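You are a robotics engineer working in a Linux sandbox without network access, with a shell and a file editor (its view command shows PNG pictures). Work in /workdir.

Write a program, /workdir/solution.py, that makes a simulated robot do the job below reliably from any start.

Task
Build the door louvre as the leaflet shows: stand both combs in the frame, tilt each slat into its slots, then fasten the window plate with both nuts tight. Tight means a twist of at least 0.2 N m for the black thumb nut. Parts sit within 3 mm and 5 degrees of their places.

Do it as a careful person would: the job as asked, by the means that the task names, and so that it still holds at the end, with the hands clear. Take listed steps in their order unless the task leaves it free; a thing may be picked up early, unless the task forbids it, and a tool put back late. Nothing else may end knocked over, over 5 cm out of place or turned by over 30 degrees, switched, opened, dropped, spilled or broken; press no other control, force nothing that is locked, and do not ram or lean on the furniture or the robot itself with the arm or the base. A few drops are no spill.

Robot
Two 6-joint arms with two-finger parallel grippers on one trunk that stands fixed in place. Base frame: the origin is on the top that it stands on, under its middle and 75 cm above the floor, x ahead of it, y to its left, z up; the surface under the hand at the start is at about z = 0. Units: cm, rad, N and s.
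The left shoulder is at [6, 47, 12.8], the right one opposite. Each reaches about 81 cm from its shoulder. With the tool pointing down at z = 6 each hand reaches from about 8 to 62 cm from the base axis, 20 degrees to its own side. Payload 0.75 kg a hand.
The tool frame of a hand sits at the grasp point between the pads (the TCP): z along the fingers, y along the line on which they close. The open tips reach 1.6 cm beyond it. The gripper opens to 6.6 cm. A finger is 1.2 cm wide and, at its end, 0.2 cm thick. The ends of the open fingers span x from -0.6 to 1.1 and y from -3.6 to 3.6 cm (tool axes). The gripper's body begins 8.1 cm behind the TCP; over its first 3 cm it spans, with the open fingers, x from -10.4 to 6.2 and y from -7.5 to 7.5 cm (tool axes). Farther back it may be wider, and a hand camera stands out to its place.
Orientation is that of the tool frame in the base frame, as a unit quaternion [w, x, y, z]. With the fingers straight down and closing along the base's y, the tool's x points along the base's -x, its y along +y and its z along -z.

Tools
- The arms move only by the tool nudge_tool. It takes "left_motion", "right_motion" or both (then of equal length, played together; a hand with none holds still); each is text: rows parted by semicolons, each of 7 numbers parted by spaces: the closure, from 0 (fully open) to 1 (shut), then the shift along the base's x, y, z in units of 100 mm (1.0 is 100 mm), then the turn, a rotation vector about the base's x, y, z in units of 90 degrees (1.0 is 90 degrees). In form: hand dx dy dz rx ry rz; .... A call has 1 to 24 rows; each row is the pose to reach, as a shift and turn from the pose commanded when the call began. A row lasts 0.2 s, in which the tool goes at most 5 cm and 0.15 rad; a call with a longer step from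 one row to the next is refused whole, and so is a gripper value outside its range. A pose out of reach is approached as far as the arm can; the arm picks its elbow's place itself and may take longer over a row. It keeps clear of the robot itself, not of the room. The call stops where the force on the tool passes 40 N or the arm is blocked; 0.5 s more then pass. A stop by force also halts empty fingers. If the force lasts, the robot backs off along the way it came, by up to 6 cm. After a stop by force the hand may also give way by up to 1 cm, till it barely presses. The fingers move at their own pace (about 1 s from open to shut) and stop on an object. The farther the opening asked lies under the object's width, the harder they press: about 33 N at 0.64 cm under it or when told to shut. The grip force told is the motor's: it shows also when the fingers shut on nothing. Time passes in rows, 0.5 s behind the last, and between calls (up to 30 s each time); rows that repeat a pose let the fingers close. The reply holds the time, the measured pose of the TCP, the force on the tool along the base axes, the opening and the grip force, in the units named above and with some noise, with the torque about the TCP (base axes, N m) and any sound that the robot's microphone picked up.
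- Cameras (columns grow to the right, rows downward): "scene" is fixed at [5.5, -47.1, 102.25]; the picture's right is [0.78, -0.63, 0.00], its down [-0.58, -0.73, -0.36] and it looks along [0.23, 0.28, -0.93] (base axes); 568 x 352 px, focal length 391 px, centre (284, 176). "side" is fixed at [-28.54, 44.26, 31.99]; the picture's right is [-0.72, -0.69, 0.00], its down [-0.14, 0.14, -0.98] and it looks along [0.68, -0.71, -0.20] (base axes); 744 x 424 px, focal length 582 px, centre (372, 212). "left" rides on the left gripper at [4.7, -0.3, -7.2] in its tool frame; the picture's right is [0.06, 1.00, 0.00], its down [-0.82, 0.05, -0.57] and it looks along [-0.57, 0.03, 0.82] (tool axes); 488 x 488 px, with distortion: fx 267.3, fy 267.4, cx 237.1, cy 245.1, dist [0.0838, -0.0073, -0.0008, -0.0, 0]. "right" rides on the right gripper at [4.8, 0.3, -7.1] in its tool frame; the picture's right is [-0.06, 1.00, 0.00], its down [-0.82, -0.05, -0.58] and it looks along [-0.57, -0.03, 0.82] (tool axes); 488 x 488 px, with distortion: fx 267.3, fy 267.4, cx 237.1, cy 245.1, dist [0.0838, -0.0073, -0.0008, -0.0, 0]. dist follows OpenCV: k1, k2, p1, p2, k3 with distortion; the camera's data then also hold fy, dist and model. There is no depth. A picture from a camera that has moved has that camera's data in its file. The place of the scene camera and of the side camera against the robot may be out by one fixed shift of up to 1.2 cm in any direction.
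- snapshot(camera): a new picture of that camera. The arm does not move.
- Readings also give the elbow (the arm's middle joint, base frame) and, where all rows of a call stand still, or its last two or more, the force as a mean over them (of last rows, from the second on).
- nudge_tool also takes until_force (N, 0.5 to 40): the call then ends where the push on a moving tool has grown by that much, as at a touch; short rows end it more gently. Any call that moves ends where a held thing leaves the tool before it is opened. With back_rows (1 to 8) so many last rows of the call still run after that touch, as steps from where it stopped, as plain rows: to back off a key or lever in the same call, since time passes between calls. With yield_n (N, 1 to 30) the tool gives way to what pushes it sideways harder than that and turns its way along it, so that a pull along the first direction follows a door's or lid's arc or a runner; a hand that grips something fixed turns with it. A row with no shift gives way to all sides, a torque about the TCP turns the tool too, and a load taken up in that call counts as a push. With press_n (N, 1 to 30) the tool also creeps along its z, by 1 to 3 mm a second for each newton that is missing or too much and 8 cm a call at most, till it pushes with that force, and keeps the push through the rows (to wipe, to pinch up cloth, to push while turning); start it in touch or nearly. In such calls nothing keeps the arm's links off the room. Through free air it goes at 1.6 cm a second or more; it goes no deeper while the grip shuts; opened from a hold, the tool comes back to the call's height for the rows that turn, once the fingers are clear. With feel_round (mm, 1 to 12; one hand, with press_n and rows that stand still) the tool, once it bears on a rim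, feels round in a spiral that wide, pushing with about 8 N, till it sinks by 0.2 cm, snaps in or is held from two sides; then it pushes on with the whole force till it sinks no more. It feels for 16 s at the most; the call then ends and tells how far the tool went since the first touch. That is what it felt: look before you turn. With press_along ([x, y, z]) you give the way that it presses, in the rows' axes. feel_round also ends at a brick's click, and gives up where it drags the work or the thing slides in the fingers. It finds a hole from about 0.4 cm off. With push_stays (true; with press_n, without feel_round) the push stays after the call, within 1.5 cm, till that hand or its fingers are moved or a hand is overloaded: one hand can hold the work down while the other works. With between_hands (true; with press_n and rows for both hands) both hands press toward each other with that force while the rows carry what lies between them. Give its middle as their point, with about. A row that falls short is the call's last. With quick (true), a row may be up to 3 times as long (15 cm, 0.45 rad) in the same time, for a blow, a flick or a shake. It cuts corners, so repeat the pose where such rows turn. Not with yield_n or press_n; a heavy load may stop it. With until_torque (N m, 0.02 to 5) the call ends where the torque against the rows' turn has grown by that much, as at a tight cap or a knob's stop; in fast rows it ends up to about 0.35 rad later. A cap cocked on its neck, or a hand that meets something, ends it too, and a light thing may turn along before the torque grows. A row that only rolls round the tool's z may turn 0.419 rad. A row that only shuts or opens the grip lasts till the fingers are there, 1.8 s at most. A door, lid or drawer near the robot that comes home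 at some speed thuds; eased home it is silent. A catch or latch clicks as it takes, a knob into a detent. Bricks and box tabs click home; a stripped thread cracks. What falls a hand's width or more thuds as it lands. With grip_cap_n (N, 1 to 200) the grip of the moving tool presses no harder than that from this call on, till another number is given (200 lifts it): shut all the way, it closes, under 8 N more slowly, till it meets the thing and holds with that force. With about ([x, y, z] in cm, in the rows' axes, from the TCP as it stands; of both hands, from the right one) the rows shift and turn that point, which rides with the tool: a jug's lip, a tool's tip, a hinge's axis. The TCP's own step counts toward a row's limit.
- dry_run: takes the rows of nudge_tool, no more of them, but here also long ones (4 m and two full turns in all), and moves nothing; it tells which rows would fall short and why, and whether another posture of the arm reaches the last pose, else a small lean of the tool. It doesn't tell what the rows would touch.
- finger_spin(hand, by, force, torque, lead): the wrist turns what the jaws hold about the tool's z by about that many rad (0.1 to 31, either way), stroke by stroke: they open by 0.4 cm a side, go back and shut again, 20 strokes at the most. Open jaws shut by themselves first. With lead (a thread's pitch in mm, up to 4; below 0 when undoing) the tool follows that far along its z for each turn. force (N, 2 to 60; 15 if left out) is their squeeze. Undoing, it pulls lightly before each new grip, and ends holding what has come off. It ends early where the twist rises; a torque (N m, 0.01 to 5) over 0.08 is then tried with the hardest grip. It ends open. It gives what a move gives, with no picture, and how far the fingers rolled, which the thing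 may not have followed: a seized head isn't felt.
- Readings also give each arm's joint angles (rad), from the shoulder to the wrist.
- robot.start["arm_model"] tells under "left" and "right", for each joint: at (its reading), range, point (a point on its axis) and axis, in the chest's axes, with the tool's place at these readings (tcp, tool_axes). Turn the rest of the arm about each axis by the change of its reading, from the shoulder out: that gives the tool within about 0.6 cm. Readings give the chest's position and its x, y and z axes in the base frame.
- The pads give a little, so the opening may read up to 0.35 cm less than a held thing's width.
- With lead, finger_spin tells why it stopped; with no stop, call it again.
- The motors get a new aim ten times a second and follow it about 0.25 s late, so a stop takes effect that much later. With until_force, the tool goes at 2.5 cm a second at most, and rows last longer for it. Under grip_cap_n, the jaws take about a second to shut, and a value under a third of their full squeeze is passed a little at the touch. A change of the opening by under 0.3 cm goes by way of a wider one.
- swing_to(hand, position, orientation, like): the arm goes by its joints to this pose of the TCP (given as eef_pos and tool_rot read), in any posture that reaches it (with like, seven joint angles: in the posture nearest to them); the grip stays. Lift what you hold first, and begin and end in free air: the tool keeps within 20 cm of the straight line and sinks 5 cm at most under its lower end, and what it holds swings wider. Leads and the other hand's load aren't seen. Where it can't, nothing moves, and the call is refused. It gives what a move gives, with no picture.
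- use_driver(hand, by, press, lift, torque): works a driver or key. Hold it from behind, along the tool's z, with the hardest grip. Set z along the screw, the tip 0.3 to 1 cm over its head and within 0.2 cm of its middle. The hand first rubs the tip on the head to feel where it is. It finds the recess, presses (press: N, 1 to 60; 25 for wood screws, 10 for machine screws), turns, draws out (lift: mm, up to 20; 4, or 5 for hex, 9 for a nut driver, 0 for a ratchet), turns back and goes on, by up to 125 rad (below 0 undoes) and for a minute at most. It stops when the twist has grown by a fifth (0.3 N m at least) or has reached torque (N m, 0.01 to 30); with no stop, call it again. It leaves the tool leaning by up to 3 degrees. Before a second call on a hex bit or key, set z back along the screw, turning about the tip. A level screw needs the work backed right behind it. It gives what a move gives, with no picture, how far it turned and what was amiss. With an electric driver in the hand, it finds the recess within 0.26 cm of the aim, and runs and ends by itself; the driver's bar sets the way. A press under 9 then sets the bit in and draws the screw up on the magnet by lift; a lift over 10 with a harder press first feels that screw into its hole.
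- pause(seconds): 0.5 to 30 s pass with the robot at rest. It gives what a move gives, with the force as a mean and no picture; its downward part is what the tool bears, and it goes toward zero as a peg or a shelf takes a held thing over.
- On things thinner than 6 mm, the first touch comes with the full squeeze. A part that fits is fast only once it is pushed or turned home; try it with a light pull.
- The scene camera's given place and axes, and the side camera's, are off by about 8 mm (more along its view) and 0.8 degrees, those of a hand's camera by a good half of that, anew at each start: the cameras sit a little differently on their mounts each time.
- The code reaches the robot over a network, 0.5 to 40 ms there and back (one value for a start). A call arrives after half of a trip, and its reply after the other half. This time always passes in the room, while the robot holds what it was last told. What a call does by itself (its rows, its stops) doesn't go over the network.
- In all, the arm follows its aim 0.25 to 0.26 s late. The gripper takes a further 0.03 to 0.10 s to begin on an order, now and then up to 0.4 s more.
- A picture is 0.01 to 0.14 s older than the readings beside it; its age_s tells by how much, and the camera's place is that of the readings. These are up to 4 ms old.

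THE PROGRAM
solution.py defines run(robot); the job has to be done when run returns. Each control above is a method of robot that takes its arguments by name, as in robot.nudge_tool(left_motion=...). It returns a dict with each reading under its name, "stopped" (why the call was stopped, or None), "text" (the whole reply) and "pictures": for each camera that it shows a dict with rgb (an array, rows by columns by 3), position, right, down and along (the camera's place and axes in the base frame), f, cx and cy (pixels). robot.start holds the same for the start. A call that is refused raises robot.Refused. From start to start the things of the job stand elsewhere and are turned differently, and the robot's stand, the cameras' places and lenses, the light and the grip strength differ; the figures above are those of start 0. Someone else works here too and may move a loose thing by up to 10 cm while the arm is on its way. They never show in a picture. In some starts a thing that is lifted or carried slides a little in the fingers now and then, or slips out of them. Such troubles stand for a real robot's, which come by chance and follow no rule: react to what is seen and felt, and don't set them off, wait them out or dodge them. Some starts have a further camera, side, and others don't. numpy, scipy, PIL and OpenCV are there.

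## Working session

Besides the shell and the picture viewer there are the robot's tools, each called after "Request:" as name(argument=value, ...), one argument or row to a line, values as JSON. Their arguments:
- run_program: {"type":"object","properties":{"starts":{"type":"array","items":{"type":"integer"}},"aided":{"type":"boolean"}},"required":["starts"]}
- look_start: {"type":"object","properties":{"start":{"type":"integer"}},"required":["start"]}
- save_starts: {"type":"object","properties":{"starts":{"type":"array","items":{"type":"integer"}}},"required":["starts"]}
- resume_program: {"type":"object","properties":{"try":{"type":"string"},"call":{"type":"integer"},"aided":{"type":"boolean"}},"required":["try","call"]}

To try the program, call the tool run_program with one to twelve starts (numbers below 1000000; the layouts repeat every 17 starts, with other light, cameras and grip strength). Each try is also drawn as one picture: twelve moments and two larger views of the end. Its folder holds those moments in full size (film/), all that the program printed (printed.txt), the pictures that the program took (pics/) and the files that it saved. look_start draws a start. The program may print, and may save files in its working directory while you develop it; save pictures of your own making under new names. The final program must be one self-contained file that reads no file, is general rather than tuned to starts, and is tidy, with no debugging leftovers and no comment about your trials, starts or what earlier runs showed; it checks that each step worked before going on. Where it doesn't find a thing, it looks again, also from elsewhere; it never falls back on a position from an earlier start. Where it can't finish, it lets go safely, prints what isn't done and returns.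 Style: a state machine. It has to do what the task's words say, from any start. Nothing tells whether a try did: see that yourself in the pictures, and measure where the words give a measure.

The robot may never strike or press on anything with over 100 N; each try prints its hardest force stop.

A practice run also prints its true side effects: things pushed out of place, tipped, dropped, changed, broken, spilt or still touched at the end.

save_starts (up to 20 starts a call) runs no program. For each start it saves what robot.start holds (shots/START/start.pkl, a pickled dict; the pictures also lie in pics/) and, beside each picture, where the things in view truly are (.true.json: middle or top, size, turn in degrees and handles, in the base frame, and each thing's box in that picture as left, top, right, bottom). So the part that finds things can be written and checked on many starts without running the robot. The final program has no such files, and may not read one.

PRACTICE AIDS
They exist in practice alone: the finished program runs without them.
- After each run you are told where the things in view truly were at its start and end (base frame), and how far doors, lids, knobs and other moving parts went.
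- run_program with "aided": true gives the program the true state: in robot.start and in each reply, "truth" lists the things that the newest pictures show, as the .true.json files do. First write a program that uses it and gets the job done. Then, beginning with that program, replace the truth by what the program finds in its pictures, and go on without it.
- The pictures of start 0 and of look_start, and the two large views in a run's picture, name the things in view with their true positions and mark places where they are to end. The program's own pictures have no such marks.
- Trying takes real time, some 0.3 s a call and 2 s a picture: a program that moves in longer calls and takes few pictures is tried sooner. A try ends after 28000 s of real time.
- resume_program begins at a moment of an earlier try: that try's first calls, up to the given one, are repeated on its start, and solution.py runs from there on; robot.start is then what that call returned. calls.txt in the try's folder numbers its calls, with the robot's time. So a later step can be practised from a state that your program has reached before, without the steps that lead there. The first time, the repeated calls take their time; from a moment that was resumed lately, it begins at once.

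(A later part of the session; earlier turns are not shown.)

Request:
resume_program(
  try="008_start0",
  call=31,
)

```text
start 0: the program ran to its end; ended at 100 s after 53 calls; force stops 0; side effects: lv comb0 is still touched; picture: runs/010_start0/film.png
truly, at the start (base frame, cm): comb plate middle [25.0, -24.5, 2.9], turned -90.0 degrees; comb plate middle [36.2, -59.0, 2.9], turned 0.0 degrees; louvre slat middle [43.6, -6.5, 2.8], turned -90.0 degrees; louvre slat middle [29.8, -6.5, 2.8], turned -90.0 degrees; louvre slat middle [43.6, -0.3, 2.8], turned -90.0 degrees; louvre slat middle [29.8, -0.3, 2.8], turned -90.0 degrees; louvre slat middle [43.6, 5.9, 2.8], turned -90.0 degrees; louvre slat middle [29.8, 5.9, 2.8], turned -90.0 degrees; louvre slat middle [43.6, 12.1, 2.8], turned -90.0 degrees; louvre slat middle [29.8, 12.1, 2.8], turned -90.0 degrees; louvre slat middle [31.2, -24.5, 2.8], turned 0.0 degrees; small window plate middle [36.2, -47.3, 2.8], turned 0.0 degrees; black thumb nut middle [17.2, -10.4, 0.8], turned 161.0 degrees; black thumb nut middle [18.9, -15.1, 0.8], turned -77.0 degrees; louvre frame middle [42.4, -24.5, 4.3], turned -90.0 degrees; green kitting board middle [36.2, -24.5, 1.4], turned -90.0 degrees
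truly, at the end (base frame, cm): comb plate middle [47.1, -24.3, 10.9], turned -90.0 degrees; comb plate middle [36.2, -59.0, 2.9], turned 0.0 degrees; louvre slat middle [43.6, -6.5, 2.8], turned -90.0 degrees; louvre slat middle [29.8, -6.5, 2.8], turned -90.0 degrees; louvre slat middle [43.6, -0.3, 2.8], turned -90.0 degrees; louvre slat middle [29.8, -0.3, 2.8], turned -90.0 degrees; louvre slat middle [43.6, 5.9, 2.8], turned -90.0 degrees; louvre slat middle [29.8, 5.9, 2.8], turned -90.0 degrees; louvre slat middle [43.6, 12.1, 2.8], turned -90.0 degrees; louvre slat middle [29.8, 12.1, 2.8], turned -90.0 degrees; louvre slat middle [31.2, -24.5, 2.8], turned 0.0 degrees; small window plate middle [36.2, -47.3, 2.8], turned 0.0 degrees; black thumb nut middle [17.2, -10.4, 0.8], turned 161.0 degrees; black thumb nut middle [18.9, -15.1, 0.8], turned -77.0 degrees; louvre frame middle [42.4, -24.5, 4.3], turned -90.0 degrees; green kitting board middle [36.2, -24.5, 1.4], turned -90.0 degrees
 0.34 -0.24 -0.18] F [-3.1 -2.9  0.1] w 0.26
  58  75.7 push  r [-0.02 -0.02  0.37  0.25 -0.14 -0.05] F [0.5 0.2 0.8] w 0.29
    L sees 0.92 [-0.25  3.64 -0.08  0.28 -0.09 -4.02] model [-0.23  3.67  0.01  0.14 -0.05 -0.25]
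  60  78.0 push  r [ 0.11  0.06  1.12  0.39 -0.96  0.04] F [-1.  -0.5  9.7] w 0.31
    L sees 0.29 [-0.32  1.21 -0.13  0.97  0.02  0.05] model [-0.31  0.92 -0.11  0.96  0.04 -0.38]
  62  79.8 push  r [-0.05  0.03 -0.33 -0.06  0.36 -0.03] F [-0.3  0.6  0.3] w 0.26
    L sees 0.40 [-0.1   5.47  0.02 -0.34 -0.12  2.36] model [-0.03  5.37  0.05 -0.36 -0.03  0.06]
offset 8 0.2 -0.25
  64  80.9 move  r [-0.04 -0.02 -0.35 -0.14  0.55 -0.31] F [3.1 2.9 0.3] w 0.26
  65  82.4 push  r [ 0.02 -0.08  0.25  0.01 -0.04  0.17] F [0.3 1.2 0.3] w 0.29
    L sees 0.35 [ 0.28  3.69 -0.22  0.05 -0.05  0.49] model [ 0.33  3.55 -0.21  0.04  0.17 -0.01]
  67  84.7 push  r [-0.13  0.17  1.09  0.32 -0.69  0.23] F [-1.3  0.1  9.4] w 0.29
    L sees 0.16 [ 0.04  1.   -0.07  0.69  0.08 -0.13] model [ 0.08  0.89 -0.07  0.69  0.23 -0.32]
  69  86.5 push  r [-0.01  0.01 -0.18  0.19  0.15  0.26] F [ 0.2  0.3 -2.5] w 0.2
    L sees 0.32 [ 0.09  5.6   0.11 -0.11 -0.1   1.49] model [-0.01  5.52  0.01 -0.14  0.26 -0.19]
offset 8 -0.2 0.15
  71  87.6 move  r [-0.03  0.05 -0.08 -0.2   0.06 -0.23] F [ 3.9  2.4 -0.8] w 0.2
  72  89.1 push  r [ 0.05 -0.04  0.43  0.45 -0.23  0.04] F [1.7 0.4 0.3] w 0.26
    L sees 0.30 [-0.06  3.69  0.2   0.24 -0.12 -1.05] model [-0.11  3.73  0.15  0.23  0.04 -0.45]
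  74  91.4 push  r [ 0.12 -0.08  0.84  0.43 -0.88  0.16] F [-1.   1.3  9.8] w 0.27
    L sees 0.16 [-0.04  0.77  0.11  0.89  0.06 -0.26] model [-0.07  0.64  0.09  0.88  0.16 -0.43]
  76  93.4 push  r [-0.03 -0.05 -0.18  0.15  0.12  0.18] F [ 0.6  0.4 -2.7] w 0.2
    L sees 0.44 [ 0.06  5.52  0.05 -0.09  0.03  2.82] model [ 0.05  5.52  0.03 -0.12  0.18 -0.15]
offset 8 0.35 0
  78  94.6 move  r [ 0.02  0.05 -0.02 -0.04 -0.08  0.04] F [ 2.8  2.4 -1.7] w 0.2
  79  96.1 push  r [-0.05  0.19  0.51  0.45 -0.4   0.14] F [0.1 2.2 0.9] w 0.27
    L sees 0.46 [-0.2   4.23 -0.32  0.46  0.13  0.95] model [-0.19  3.81 -0.3   0.4   0.14 -0.45]
  81  98.7 push  r [-0.02  0.68  1.07  1.24 -1.21  0.27] F [-0.7  2.3  7. ] w 0.27
    L sees 0.44 [-0.74  1.37 -0.39  1.28  0.2   0.34] model [-0.67  0.87 -0.33  1.22  0.27 -1.23]
  83 100.3 push  r [-0.04 -0.01 -0.18 -0.03  0.07 -0.05] F [ 1.5  0.2 -2.4] w 0.2
    L sees 0.35 [ 0.11  5.58  0.1  -0.09 -0.01  1.21] model [ 0.01  5.52  0.04 -0.07 -0.05  0.02]
```

```bash
cd /workdir/runs/010_start0; grep -v "look\|meas " printed.txt | cut -c1-130 | head -56
```

```text
  32  50.3 move  r [-0.01 -0.03 -0.   -0.02 -0.26  0.16] F [ 0.3 -0.7  0.1] w 0.24
  32  50.3 move  l [-0.06  0.07  0.03 -0.15  0.24 -0.05] F [-2.1  4.4 -0.8] w 6.6
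    L sees 0.89 [ 0.07  5.67 -0.06  0.37  0.18  0.29] model [ 0.01  5.69 -0.    0.24  0.16  0.03]
offset 200 0 0.25
  36  52.2 move  r [-0.14  0.17  0.09  0.35  0.09 -0.01] F [ 0.8  0.2 -0.5] w 0.24
  37  53.7 push  r [ 0.06 -0.03  0.25  0.19 -0.08 -0.19] F [ 0.  -0.6  2. ] w 0.24
    L sees 0.93 [-0.23  3.53 -0.14  0.22 -0.09 -4.33] model [-0.23  3.55 -0.06  0.08 -0.19 -0.19]
  SAYS 39 nudge_tool stopped in row 8 (right hand): the force on the tool changed by as much as was asked; the commanded pose now 
  39  56.4 push  r [ 0.13 -0.03  2.34  0.51 -1.21 -0.22] F [-0.1 -0.3  4.4] w 0.24
    L sees 0.61 [-0.2   2.26 -0.11  1.24 -0.33 -7.84] model [-0.22  2.14 -0.13  1.22 -0.22 -0.5 ]
  41  57.9 push  r [ 0.37  0.21  0.61  0.53 -0.89  0.17] F [0.2 1.3 0.3] w 0.24
    L sees 0.88 [ -0.38   6.38  -0.44   0.75  -0.11 -11.57] model [-0.21  6.31 -0.38  0.89  0.17 -0.53]
offset 200 0.2 -0.25
  43  59.4 move  r [ 0.42  0.28  1.08  0.55 -1.39  0.1 ] F [-3.4 -2.6 -0.3] w 0.24
  44  61.0 push  r [ 0.09  0.18  1.12  0.7  -0.74  0.02] F [-0.7  0.5 12.7] w 0.24
    L sees 0.85 [ 0.09  4.42 -0.32  0.88  0.17 -0.17] model [ 0.07  4.42 -0.29  0.75  0.02 -0.7 ]
  SAYS 46 nudge_tool stopped in row 10 (right hand): the force on the tool changed by as much as was asked; the commanded pose now
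  46  64.4 push  r [ 0.77  0.42  4.28  1.84 -3.66  0.27] F [-1.1 -0.3  4.4] w 0.24
    L sees 0.89 [-0.12  4.43 -0.95  3.62  0.51 -0.18] model [-0.17  4.08 -0.98  3.67  0.27 -1.81]
  48  65.5 push  r [ 0.06  0.03  0.42  0.46 -0.35 -0.15] F [-3.5 -3.2 -0.8] w 0.24
    L sees 0.91 [ 0.02  6.5  -0.07  0.41 -0.33  1.29] model [-0.04  6.12 -0.06  0.35 -0.15 -0.46]
offset 200 -0.2 0.15
  50  67.0 move  r [-0.02  0.15  0.15  0.08 -0.1   0.05] F [1.6 1.2 0. ] w 0.24
  51  68.5 push  r [ 0.    0.08  1.11  0.65 -0.85 -0.15] F [-1.4 -0.4 12.6] w 0.24
    L sees 0.87 [-0.22  4.42  0.17  0.93 -0.08 -0.14] model [-0.23  4.41  0.2   0.86 -0.15 -0.65]
  53  71.3 push  r [ 0.22 -0.02  2.4   1.05 -1.6  -0.37] F [-8.  -2.7 21.7] w 0.26
    L sees 0.67 [-0.07  2.25  0.02  1.66 -0.31 -8.26] model [-0.12  2.2  -0.01  1.61 -0.37 -1.04]
  55  72.8 push  r [ 0.   -0.03 -0.03 -0.31 -0.05 -0.27] F [ 0.3 -0.8 -0.3] w 0.26
    L sees 0.96 [ -0.01   5.62  -0.06   0.07  -0.23 -10.12] model [ 0.02  5.67 -0.    0.04 -0.27  0.31]
offset 8 0 0.25
  57  74.1 move  r [ 0.04  0.01  0.34  0.34 -0.24 -0.18] F [-3.1 -2.9  0.1] w 0.26
  58  75.7 push  r [-0.02 -0.02  0.37  0.25 -0.14 -0.05] F [0.5 0.2 0.8] w 0.29
    L sees 0.92 [-0.25  3.64 -0.08  0.28 -0.09 -4.02] model [-0.23  3.67  0.01  0.14 -0.05 -0.25]
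  60  78.0 push  r [ 0.11  0.06  1.12  0.39 -0.96  0.04] F [-1.  -0.5  9.7] w 0.31
    L sees 0.29 [-0.32  1.21 -0.13  0.97  0.02  0.05] model [-0.31  0.92 -0.11  0.96  0.04 -0.38]
  62  79.8 push  r [-0.05  0.03 -0.33 -0.06  0.36 -0.03] F [-0.3  0.6  0.3] w 0.26
    L sees 0.40 [-0.1   5.47  0.02 -0.34 -0.12  2.36] model [-0.03  5.37  0.05 -0.36 -0.03  0.06]
offset 8 0.2 -0.25
  64  80.9 move  r [-0.04 -0.02 -0.35 -0.14  0.55 -0.31] F [3.1 2.9 0.3] w 0.26
  65  82.4 push  r [ 0.02 -0.08  0.25  0.01 -0.04  0.17] F [0.3 1.2 0.3] w 0.29
    L sees 0.35 [ 0.28  3.69 -0.22  0.05 -0.05  0.49] model [ 0.33  3.55 -0.21  0.04  0.17 -0.01]
  67  84.7 push  r [-0.13  0.17  1.09  0.32 -0.69  0.23] F [-1.3  0.1  9.4] w 0.29
    L sees 0.16 [ 0.04  1.   -0.07  0.69  0.08 -0.13] model [ 0.08  0.89 -0.07  0.69  0.23 -0.32]
  69  86.5 push  r [-0.01  0.01 -0.18  0.19  0.15  0.26] F [ 0.2  0.3 -2.5] w 0.2
    L sees 0.32 [ 0.09  5.6   0.11 -0.11 -0.1   1.49] model [-0.01  5.52  0.01 -0.14  0.26 -0.19]
offset 8 -0.2 0.15
  71  87.6 move  r [-0.03  0.05 -0.08 -0.2   0.06 -0.23] F [ 3.9  2.4 -0.8] w 0.2
  72  89.1 push  r [ 0.05 -0.04  0.43  0.45 -0.23  0.04] F [1.7 0.4 0.3] w 0.26
    L sees 0.30 [-0.06  3.69  0.2   0.24 -0.12 -1.05] model [-0.11  3.73  0.15  0.23  0.04 -0.45]
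  74  91.4 push  r [ 0.12 -0.08  0.84  0.43 -0.88  0.16] F [-1.   1.3  9.8] w 0.27
    L sees 0.16 [-0.04  0.77  0.11  0.89  0.06 -0.26] model [-0.07  0.64  0.09  0.88  0.16 -0.43]
  76  93.4 push  r [-0.03 -0.05 -0.18  0.15  0.12  0.18] F [ 0.6  0.4 -2.7] w 0.2
    L sees 0.44 [ 0.06  5.52  0.05 -0.09  0.03  2.82] model [ 0.05  5.52  0.03 -0.12  0.18 -0.15]
offset 8 0.35 0
  78  94.6 move  r [ 0.02  0.05 -0.02 -0.04 -0.08  0.04] F [ 2.8  2.4 -1.7] w 0.2
  79  96.1 push  r [-0.05  0.19  0.51  0.45 -0.4   0.14] F [0.1 2.2 0.9] w 0.27
```

```bash
cd /workdir; ls; ls src dev runs; wc -l src/*.py; cat src/00_head.py src/10_shapes.py src/12_kit.py
```

```text
dev
overview.txt
pics
runs
shots
solution.py
src
start0
v
dev:
ba.py
base0.py
build.py
c1.py
c2.py
c3.py
c4.py
c5.py
c6.py
c7.py
cam0.py
dbg.py
e1.py
e2.py
e3.py
e4.py
f1.py
f2.py
f3.py
f4.py
fake.py
kin0.py
lib.py
m1.py
m2.py
m3.py
m4.py
mont.py
r1.py
r2.py
t1.py
t2.py

runs:
002_start2
003_start0
004_start0
005_start14
005_start8
006_start0
007_start1
007_start4
007_start9
008_start0
008_start3
009_start0
010_start0

src:
00_head.py
10_shapes.py
12_kit.py
20_vision.py
30_arm.py
40_bench.py
50_grips.py
60_job.py
90_run.py
  113 src/00_head.py
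  102 src/10_shapes.py
  157 src/12_kit.py
  214 src/20_vision.py
  375 src/30_arm.py
  127 src/40_bench.py
   34 src/50_grips.py
  210 src/60_job.py
    9 src/90_run.py
 1341 total
"""Builds the door louvre: two combs, nine slats, the window plate and two thumb nuts.

Every part is located by fitting its known outline to the edges in a camera picture. The same
fits calibrate the arms, whose readings are some degrees off. A state machine takes the steps in
the leaflet's order and checks each before the next. Lengths are in cm, poses are 4 x 4 matrices.
"""
import itertools

import cv2
import numpy as np
from scipy.spatial.distance import cdist
from scipy.spatial.transform import Rotation

# ---------------------------------------------------------------------------------------------
# Poses
# ---------------------------------------------------------------------------------------------

DEG = np.pi / 180
EX, EY, EZ = np.eye(3)


def unit(v):
    v = np.asarray(v, float)
    return v / (np.linalg.norm(v, axis=-1, keepdims=True) + 1e-12)


def shift(x=0.0, y=0.0, z=0.0):
    pose = np.eye(4)
    pose[:3, 3] = x, y, z
    return pose


def turn(vector):
    pose = np.eye(4)
    pose[:3, :3] = cv2.Rodrigues(np.asarray(vector, float))[0]
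    return pose


def rx(degrees):
    return turn(EX * degrees * DEG)


def ry(degrees):
    return turn(EY * degrees * DEG)


def rz(degrees):
    return turn(EZ * degrees * DEG)


def axes(x, y, z, origin=(0, 0, 0)):
    """The pose with these axes, made exactly square."""
    u, _, v = np.linalg.svd(np.array([x, y, z], float).T)
    pose = shift(*origin)
    pose[:3, :3] = u @ v
    return pose


def inv(pose):
    out = np.eye(4)
    out[:3, :3] = pose[:3, :3].T
    out[:3, 3] = -pose[:3, :3].T @ pose[:3, 3]
    return out


def carry(pose, points):
    return np.asarray(points, float) @ pose[:3, :3].T + pose[:3, 3]


def rotvec(pose):
    return Rotation.from_matrix(pose[:3, :3]).as_rotvec()


def twist(six):
    """The pose for a shift and a rotation vector."""
    return shift(*six[:3]) @ turn(six[3:])


def untwist(pose):
    return np.r_[pose[:3, 3], rotvec(pose)]


def gap(a, b):
    """The shift and turn, along the outer axes, that take pose a to pose b."""
    return np.r_[b[:3, 3] - a[:3, 3], rotvec(b @ inv(a))]


def moved(pose, six):
    """The pose shifted, and turned about its own origin, along the outer axes."""
    out = turn(six[3:]) @ pose
    out[:3, 3] = pose[:3, 3] + six[:3]
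    return out


def skew(v):
    return np.array([[0, -v[2], v[1]], [v[2], 0, -v[0]], [-v[1], v[0], 0]])


def adjoint(pose):
    """Takes a small twist in the pose's own frame to the outer frame."""
    out = np.zeros((6, 6))
    out[:3, :3] = out[3:, 3:] = pose[:3, :3]
    out[:3, 3:] = skew(pose[:3, 3]) @ pose[:3, :3]
    return out


def spread(cm, degrees):
    """A pose's covariance from its deviations, given as one number or one for each axis."""
    return np.diag(np.r_[np.ones(3) * cm, np.ones(3) * np.asarray(degrees) * DEG] ** 2)


DOWN = axes(-EX, EY, -EZ)


# ---------------------------------------------------------------------------------------------
# The shapes of the kit
# ---------------------------------------------------------------------------------------------

class Shape:
    """A rigid body as points along its edges, and as prisms that hide what lies behind them."""

    CELL = 0.04

    def __init__(self, blue=False):
        self.blue = blue
        self.table = np.zeros((0, 16))
        self.prisms = []

    def edge(self, a, b, face=(0, 0, 0), other=(0, 0, 0), twin=(0, 0, 0), crease=True, step=0.3):
        """Adds an edge between two faces; twin leads to a parallel edge close beside it."""
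        a, b = np.asarray(a, float), np.asarray(b, float)
        count = max(1, int(np.linalg.norm(b - a) / step))
        points = a + (np.arange(count)[:, None] + 0.5) / count * (b - a)
        rest = np.r_[unit(b - a), face, other, twin, float(crease)]
        self.table = np.vstack([self.table, np.c_[points, np.tile(rest, (count, 1))]])

    def prism(self, loops, low, high, pose=np.eye(4), step=0.3, foot=True, edges=True):
        """Adds an outline (anticlockwise, holes clockwise) drawn out from low to high along z."""
        loops = [np.asarray(loop, float) for loop in loops]
        rot, thin = pose[:3, :3], high - low < 0.45
        for loop in loops if edges else []:
            along = unit(np.roll(loop, -1, 0) - loop)
            sides = np.c_[along[:, 1], -along[:, 0], 0 * along[:, 0]] @ rot.T
            for i, (a, b) in enumerate(zip(loop, np.roll(loop, -1, 0))):
                for z, sign in ((high, 1), (low, -1))[:2 if foot else 1]:
                    up = rot[:, 2] * sign
                    self.edge(carry(pose, [*a, z]), carry(pose, [*b, z]), up, sides[i],
                              up * (low - high) * thin, step=step)
                bend = along[i - 1, 0] * along[i, 1] - along[i - 1, 1] * along[i, 0]
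                if not thin and bend > 0.1:
                    self.edge(carry(pose, [*a, low]), carry(pose, [*a, high]), sides[i - 1],
                              sides[i], crease=bend > 0.7, step=step)
        least, most = np.r_[loops[0].min(0), low], np.r_[loops[0].max(0), high]
        mask = np.zeros(((most - least)[1::-1] / self.CELL + 2).astype(int), np.uint8)
        cv2.fillPoly(mask, [np.round((loop - least[:2]) / self.CELL).astype(np.int32)
                            for loop in loops], 1)
        mask = cv2.erode(mask, np.ones((3, 3), np.uint8), borderValue=0)
        self.prisms.append((inv(pose), least + [0, 0, 0.02], most - [0, 0, 0.02], mask > 0))

    def hides(self, eye, points):
        """Which of the points cannot be seen from the eye, all in the shape's frame."""
        hidden = np.zeros(len(points), bool)
        for into, least, most, mask in self.prisms:
            origin = carry(into, eye)
            ray = carry(into, points) - origin + 1e-9
            a, b = (least - origin) / ray, (most - origin) / ray
            enter = np.maximum(np.minimum(a, b).max(1), 0)
            leave = np.minimum(np.maximum(a, b).min(1), 0.994)
            hit = np.flatnonzero((enter < leave) & ~hidden)
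            part = enter[hit, None] + (leave - enter)[hit, None] * np.linspace(0.05, 0.95, 6)
            cell = (origin[:2] + part[..., None] * ray[hit, None, :2] - least[:2]) / self.CELL
            cell = np.clip(np.round(cell).astype(int), 0, np.array(mask.shape[::-1]) - 1)
            hidden[hit] = mask[cell[..., 1], cell[..., 0]].any(1)
        return hidden


class Terrain:
    """The heights of the bodies that stand on the table, each widened by some room to spare."""

    CELL, CORNER, SIZE = 0.2, np.array([-20.0, -100.0]), np.array([550, 850])

    def __init__(self, bodies, spare):
        self.heights = np.zeros(self.SIZE[::-1], np.float32)
        blocks = [carry(pose @ inv(into), list(itertools.product(*zip(least, most))))
                  for shape, pose in bodies for into, least, most, _ in shape.prisms]
        for corners in sorted(blocks, key=lambda corners: corners[:, 2].max()):
            cv2.fillConvexPoly(self.heights, cv2.convexHull(self.cells(corners)), float(corners[:, 2].max()))
        size = 2 * int(round(spare / self.CELL)) + 1
        self.heights = cv2.dilate(self.heights, cv2.getStructuringElement(cv2.MORPH_ELLIPSE, (size, size)))

    def cells(self, points):
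        return np.clip(np.round((points[..., :2] - self.CORNER) / self.CELL), 0, self.SIZE - 1).astype(np.int32)

    def under(self, points):
        cells = self.cells(points)
        return self.heights[cells[..., 1], cells[..., 0]]

    def clearance(self, points):
        return (points[..., 2] - self.under(points)).min(-1)


def box(x0, x1, y0, y1):
    return [(x0, y0), (x1, y0), (x1, y1), (x0, y1)]


def disc(x, y, radius, corners=16):
    angle = np.arange(corners) * 2 * np.pi / corners
    return np.c_[x + radius * np.cos(angle), y + radius * np.sin(angle)]


def fourfold(quarter):
    """An outline from its corners in the first quadrant."""
    q = np.array(quarter, float)
    return np.vstack([q, q[::-1] * (-1, 1), -q, q[::-1] * (1, -1)])


# A comb's x runs to the right as the leaflet shows it, its y to the teeth. A slat's x runs along
# it, as does the plate's. The frame's origin is under its middle, with the yellow mark at -x.
COMB_HALF = (11.55, 2.2)
SLOTS, SLOT_PITCH, SLOT_LEAN = 9, 2.15, 50.0
SLOT_FOOT = np.array([-7.51, -0.18])
SLOT_WAY = np.array([-np.cos(SLOT_LEAN * DEG), np.sin(SLOT_LEAN * DEG)])
SLAT_HALF, TAB_HALF = (5.35, 1.8), 1.1
BAR = (4.0, 6.2)
GROOVE, FLOOR, WALL_TOP = 4.75, 0.4, 4.8
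STUD, STUD_TOP = 11.8, 6.1
NUT_RADIUS, WHEEL, NUT_FOOT = 1.29, 1.0, 1.0
BOARD_HALF, BOARD_TOP = (14.42, 39.95), 1.2

# Where the kitting board holds its parts, from its middle on the table.
COMB_RESTS = [shift(-11.2, 0, 2.85) @ rz(-90), shift(0, -34.5, 2.85)]
SLAT_RESTS = [shift(-5.0, 0, 2.8) @ rz(90)] + [shift(x, 18.0 + 6.2 * row, 2.8)
                                               for row in range(4) for x in (-6.4, 7.4)]
PLATE_REST = shift(0, -22.8, 2.8)
FRAME_REST = shift(6.2, 0, BOARD_TOP)

# Where they belong in the frame, in the leaflet's order.
COMB_SEATS = [shift(x, 0, 2.6) @ axes(-EY, EZ, -EX) for x in (GROOVE, -GROOVE)]
SLAT_SEATS = [shift(0, 8.22 - SLOT_PITCH * slot, 3.26) @ rx(SLOT_LEAN) for slot in range(SLOTS)]
PLATE_SEAT = shift(z=WALL_TOP + 0.1) @ rz(90)
NUT_SEATS = [shift(0, y, WALL_TOP + 0.2 + NUT_FOOT) for y in (STUD, -STUD)]


def make_comb():
    length, height = COMB_HALF
    side = np.array([SLOT_WAY[1], -SLOT_WAY[0]]) * 0.16

    def rim(start, y):
        return start + SLOT_WAY * (y - start[1]) / SLOT_WAY[1]

    loop = [(-length, 0.4 - height), (0.3 - length, -height), (length - 0.3, -height),
            (length, 0.4 - height), (length, height)]
    for slot in reversed(range(SLOTS)):
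        foot = SLOT_FOOT + (slot * SLOT_PITCH, 0)
        right, left = foot + side, foot - side
        loop += [rim(right, height) + (0.14, 0), rim(right, height - 0.3), right,
                 left, rim(left, height - 0.51), rim(left, height) - (0.38, 0)]
    comb = Shape(blue=True)
    comb.prism([loop + [(-length, height)]], -0.15, 0.15)
    return comb


def make_slat():
    slat = Shape()
    slat.prism([fourfold([(5.35, 0.9), (5.15, 1.1), (4.5, 1.1), (4.5, 1.4), (4.1, 1.8)])],
               -0.1, 0.1, step=0.2)
    return slat


def make_plate():
    plate = Shape()
    rim = fourfold([(13.1, 3.0), (12.7, 3.4), (12.4, 3.4), (12.4, 4.8), (11.0, 4.8), (11.0, 5.6), (10.4, 6.2)])
    holes = [disc(x, 0, 0.35)[::-1] for x in (-STUD, STUD)]
    plate.prism([rim, box(-10, 10, -BAR[0], BAR[0])[::-1]] + holes, -0.1, 0.1)
    return plate


def make_frame():
    frame = Shape()
    frame.prism([box(-7, 7, -13.1, 13.1), box(-4.2, 4.2, -10.4, 10.4)[::-1]], 0, FLOOR, foot=False, step=0.4)
    mark = box(-6.8, -5.5, -4, 4)
    for a, b in zip(mark, mark[1:] + mark[:1]):
        frame.edge([*a, FLOOR], [*b, FLOOR], EZ, EZ)
    half, inner, outer = 6.2, 10.8, 12.8
    top = [(-half, inner)]
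    for x in (-GROOVE, GROOVE):
        top += [(x - 0.38, inner), (x - 0.38, 11.6), (x + 0.38, 11.6), (x + 0.38, inner)]
    top += [(half, inner), (half, outer), (-half, outer)]
    for end in (rz(0), rz(180)):
        def edge(*vectors):
            frame.edge(*carry(end, vectors), step=0.25)

        for a, b in zip(top, top[1:] + top[:1]):
            edge([*a, WALL_TOP], [*b, WALL_TOP], EZ, unit([b[1] - a[1], a[0] - b[0], 0]))
        for s in (-1, 1):
            edge([s * half, inner, FLOOR], [s * half, inner, WALL_TOP], s * EX, -EY)
            edge([s * half, outer, FLOOR], [s * half, outer, WALL_TOP], s * EX, EY)
            for x in (s * 0.19 - GROOVE, s * 0.19 + GROOVE):
                edge([x, inner, 1.0], [x, inner, WALL_TOP - 0.45], -EY, -s * EX)
        frame.prism([box(-half, half, inner, outer)], FLOOR, WALL_TOP, end, edges=False)
        frame.prism([disc(0, STUD, 0.3)], WALL_TOP, STUD_TOP, end, foot=False)
    return frame


def make_nut():
    nut = Shape()
    nut.prism([disc(0, 0, NUT_RADIUS, 32)], -WHEEL / 2, WHEEL / 2, step=0.25)
    nut.prism([disc(0, 0, 0.7)], -NUT_FOOT, -WHEEL / 2, edges=False)
    bore = disc(0, 0, 0.3, 12)
    for a, b in zip(bore, np.roll(bore, -1, 0)):
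        nut.edge([*a, WHEEL / 2], [*b, WHEEL / 2], EZ, EZ)
    return nut


def make_board():
    board = Shape()
    x, y = BOARD_HALF
    board.prism([box(-x, x, -y, y)], 0, BOARD_TOP, step=1.0, foot=False)
    blocks = [(rest, 5.7, 1.2) for rest in COMB_RESTS] + [(rest, 3.0, 0.9) for rest in SLAT_RESTS]
    for rest, x, y in blocks + [(PLATE_REST @ shift(x), 0.6, 6.0) for x in (-6.9, 6.9)]:
        board.prism([box(-x, x, -y, y)], -1.6, -0.16, rest, edges=False)
    return board


COMB, SLAT, PLATE, NUT = make_comb(), make_slat(), make_plate(), make_nut()
FRAME, BOARD = make_frame(), make_board()

# The fingers in the tool's frame: the middle of their tips, and hulls of one from its tip's inner face.
TIP = np.array([0.26, 0, 1.83])
FINGER_HULLS = ([(-0.5, 0, 0), (0.5, 0, 0), (0.5, 0.11, 0), (1.3, 2.15, -4.4), (1.45, 0.6, -5.4),
                 (-3.2, 0.7, -7.2), (-3.2, 2.6, -7.2), (1.4, 2.6, -7.2)],
                [(1.3, 0.5, -5.2), (1.3, 2.4, -5.2), (2.35, 0.55, -6.3), (2.35, 2.6, -6.3), (2.3, 0.55, -7.9),
                 (2.3, 2.6, -7.9), (-3.2, 0.7, -7.2), (-3.2, 2.6, -7.2), (-2, 0.7, -9.6), (-2, 4.5, -9.6)])


def on_finger(points, side, width):
    return (np.array(points, float) + (0, width / 2, 0)) * (1, side, 1) + TIP


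def hand_points(width):
    """Points on the fingers, the gripper's body and the wrist."""
    finger = [(-0.5, 0, 0), (0.5, 0.1, 0), (-1.2, 0.3, -2), (0.9, 1.0, -2), (-2.1, 0.5, -4.4), (1.3, 2.15, -4.4),
              (-3.2, 2.6, -7.2), (2.35, 2.6, -6.5)]
    body = [(x, y, z) for x in np.linspace(-10.4, 6.2, 6) for y in np.linspace(-7.5, 7.5, 5) for z in (-8.1, -11.1)]
    wrist = [(x, y, z) for x in (-3, 5) for y in (-3, 3) for z in (-15, -19)]
    return np.vstack([on_finger(finger, -1, width), on_finger(finger, 1, width), body, wrist])


def finger_edges(width):
    """The edges of both fingers that the hand's camera sees."""
    shape = Shape()
    for side in (-1, 1):
        for a, b, step in (((-0.5, 0, 0), (-1.99, 0.4, -4.0), 0.15), ((0.5, 0.11, 0), (0.96, 1.26, -2.5), 0.1),
                           ((-0.5, 0, 0), (0.5, 0, 0), 0.08)):
            shape.edge(*on_finger([a, b], side, width), -EZ, step=step)
    return shape


def block_fingers(view, mount, width):
    """Marks the pixels that a hand's fingers cover; mount is the camera's pose in that hand's frame."""
    mask = np.zeros_like(view.blocked)
    part = np.linspace(0, 1, 30)[None, :, None]
    for side in (-1, 1):
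        for hull in FINGER_HULLS:
            points = carry(inv(mount), on_finger(hull, side, width))
            if points[:, 2].max() < 1:
                continue
            flat = cv2.convexHull((points[:, :2] / np.maximum(points[:, 2:], 0.3)).astype(np.float32))[:, 0]
            rim = (flat[:, None] * (1 - part) + np.roll(flat, -1, 0)[:, None] * part).reshape(-1, 2)
            cv2.fillPoly(mask, [np.round(view.project(np.c_[rim, np.ones(len(rim))])).astype(np.int32)], 1)
    view.blocked |= cv2.dilate(mask, np.ones((7, 7), np.uint8))
```

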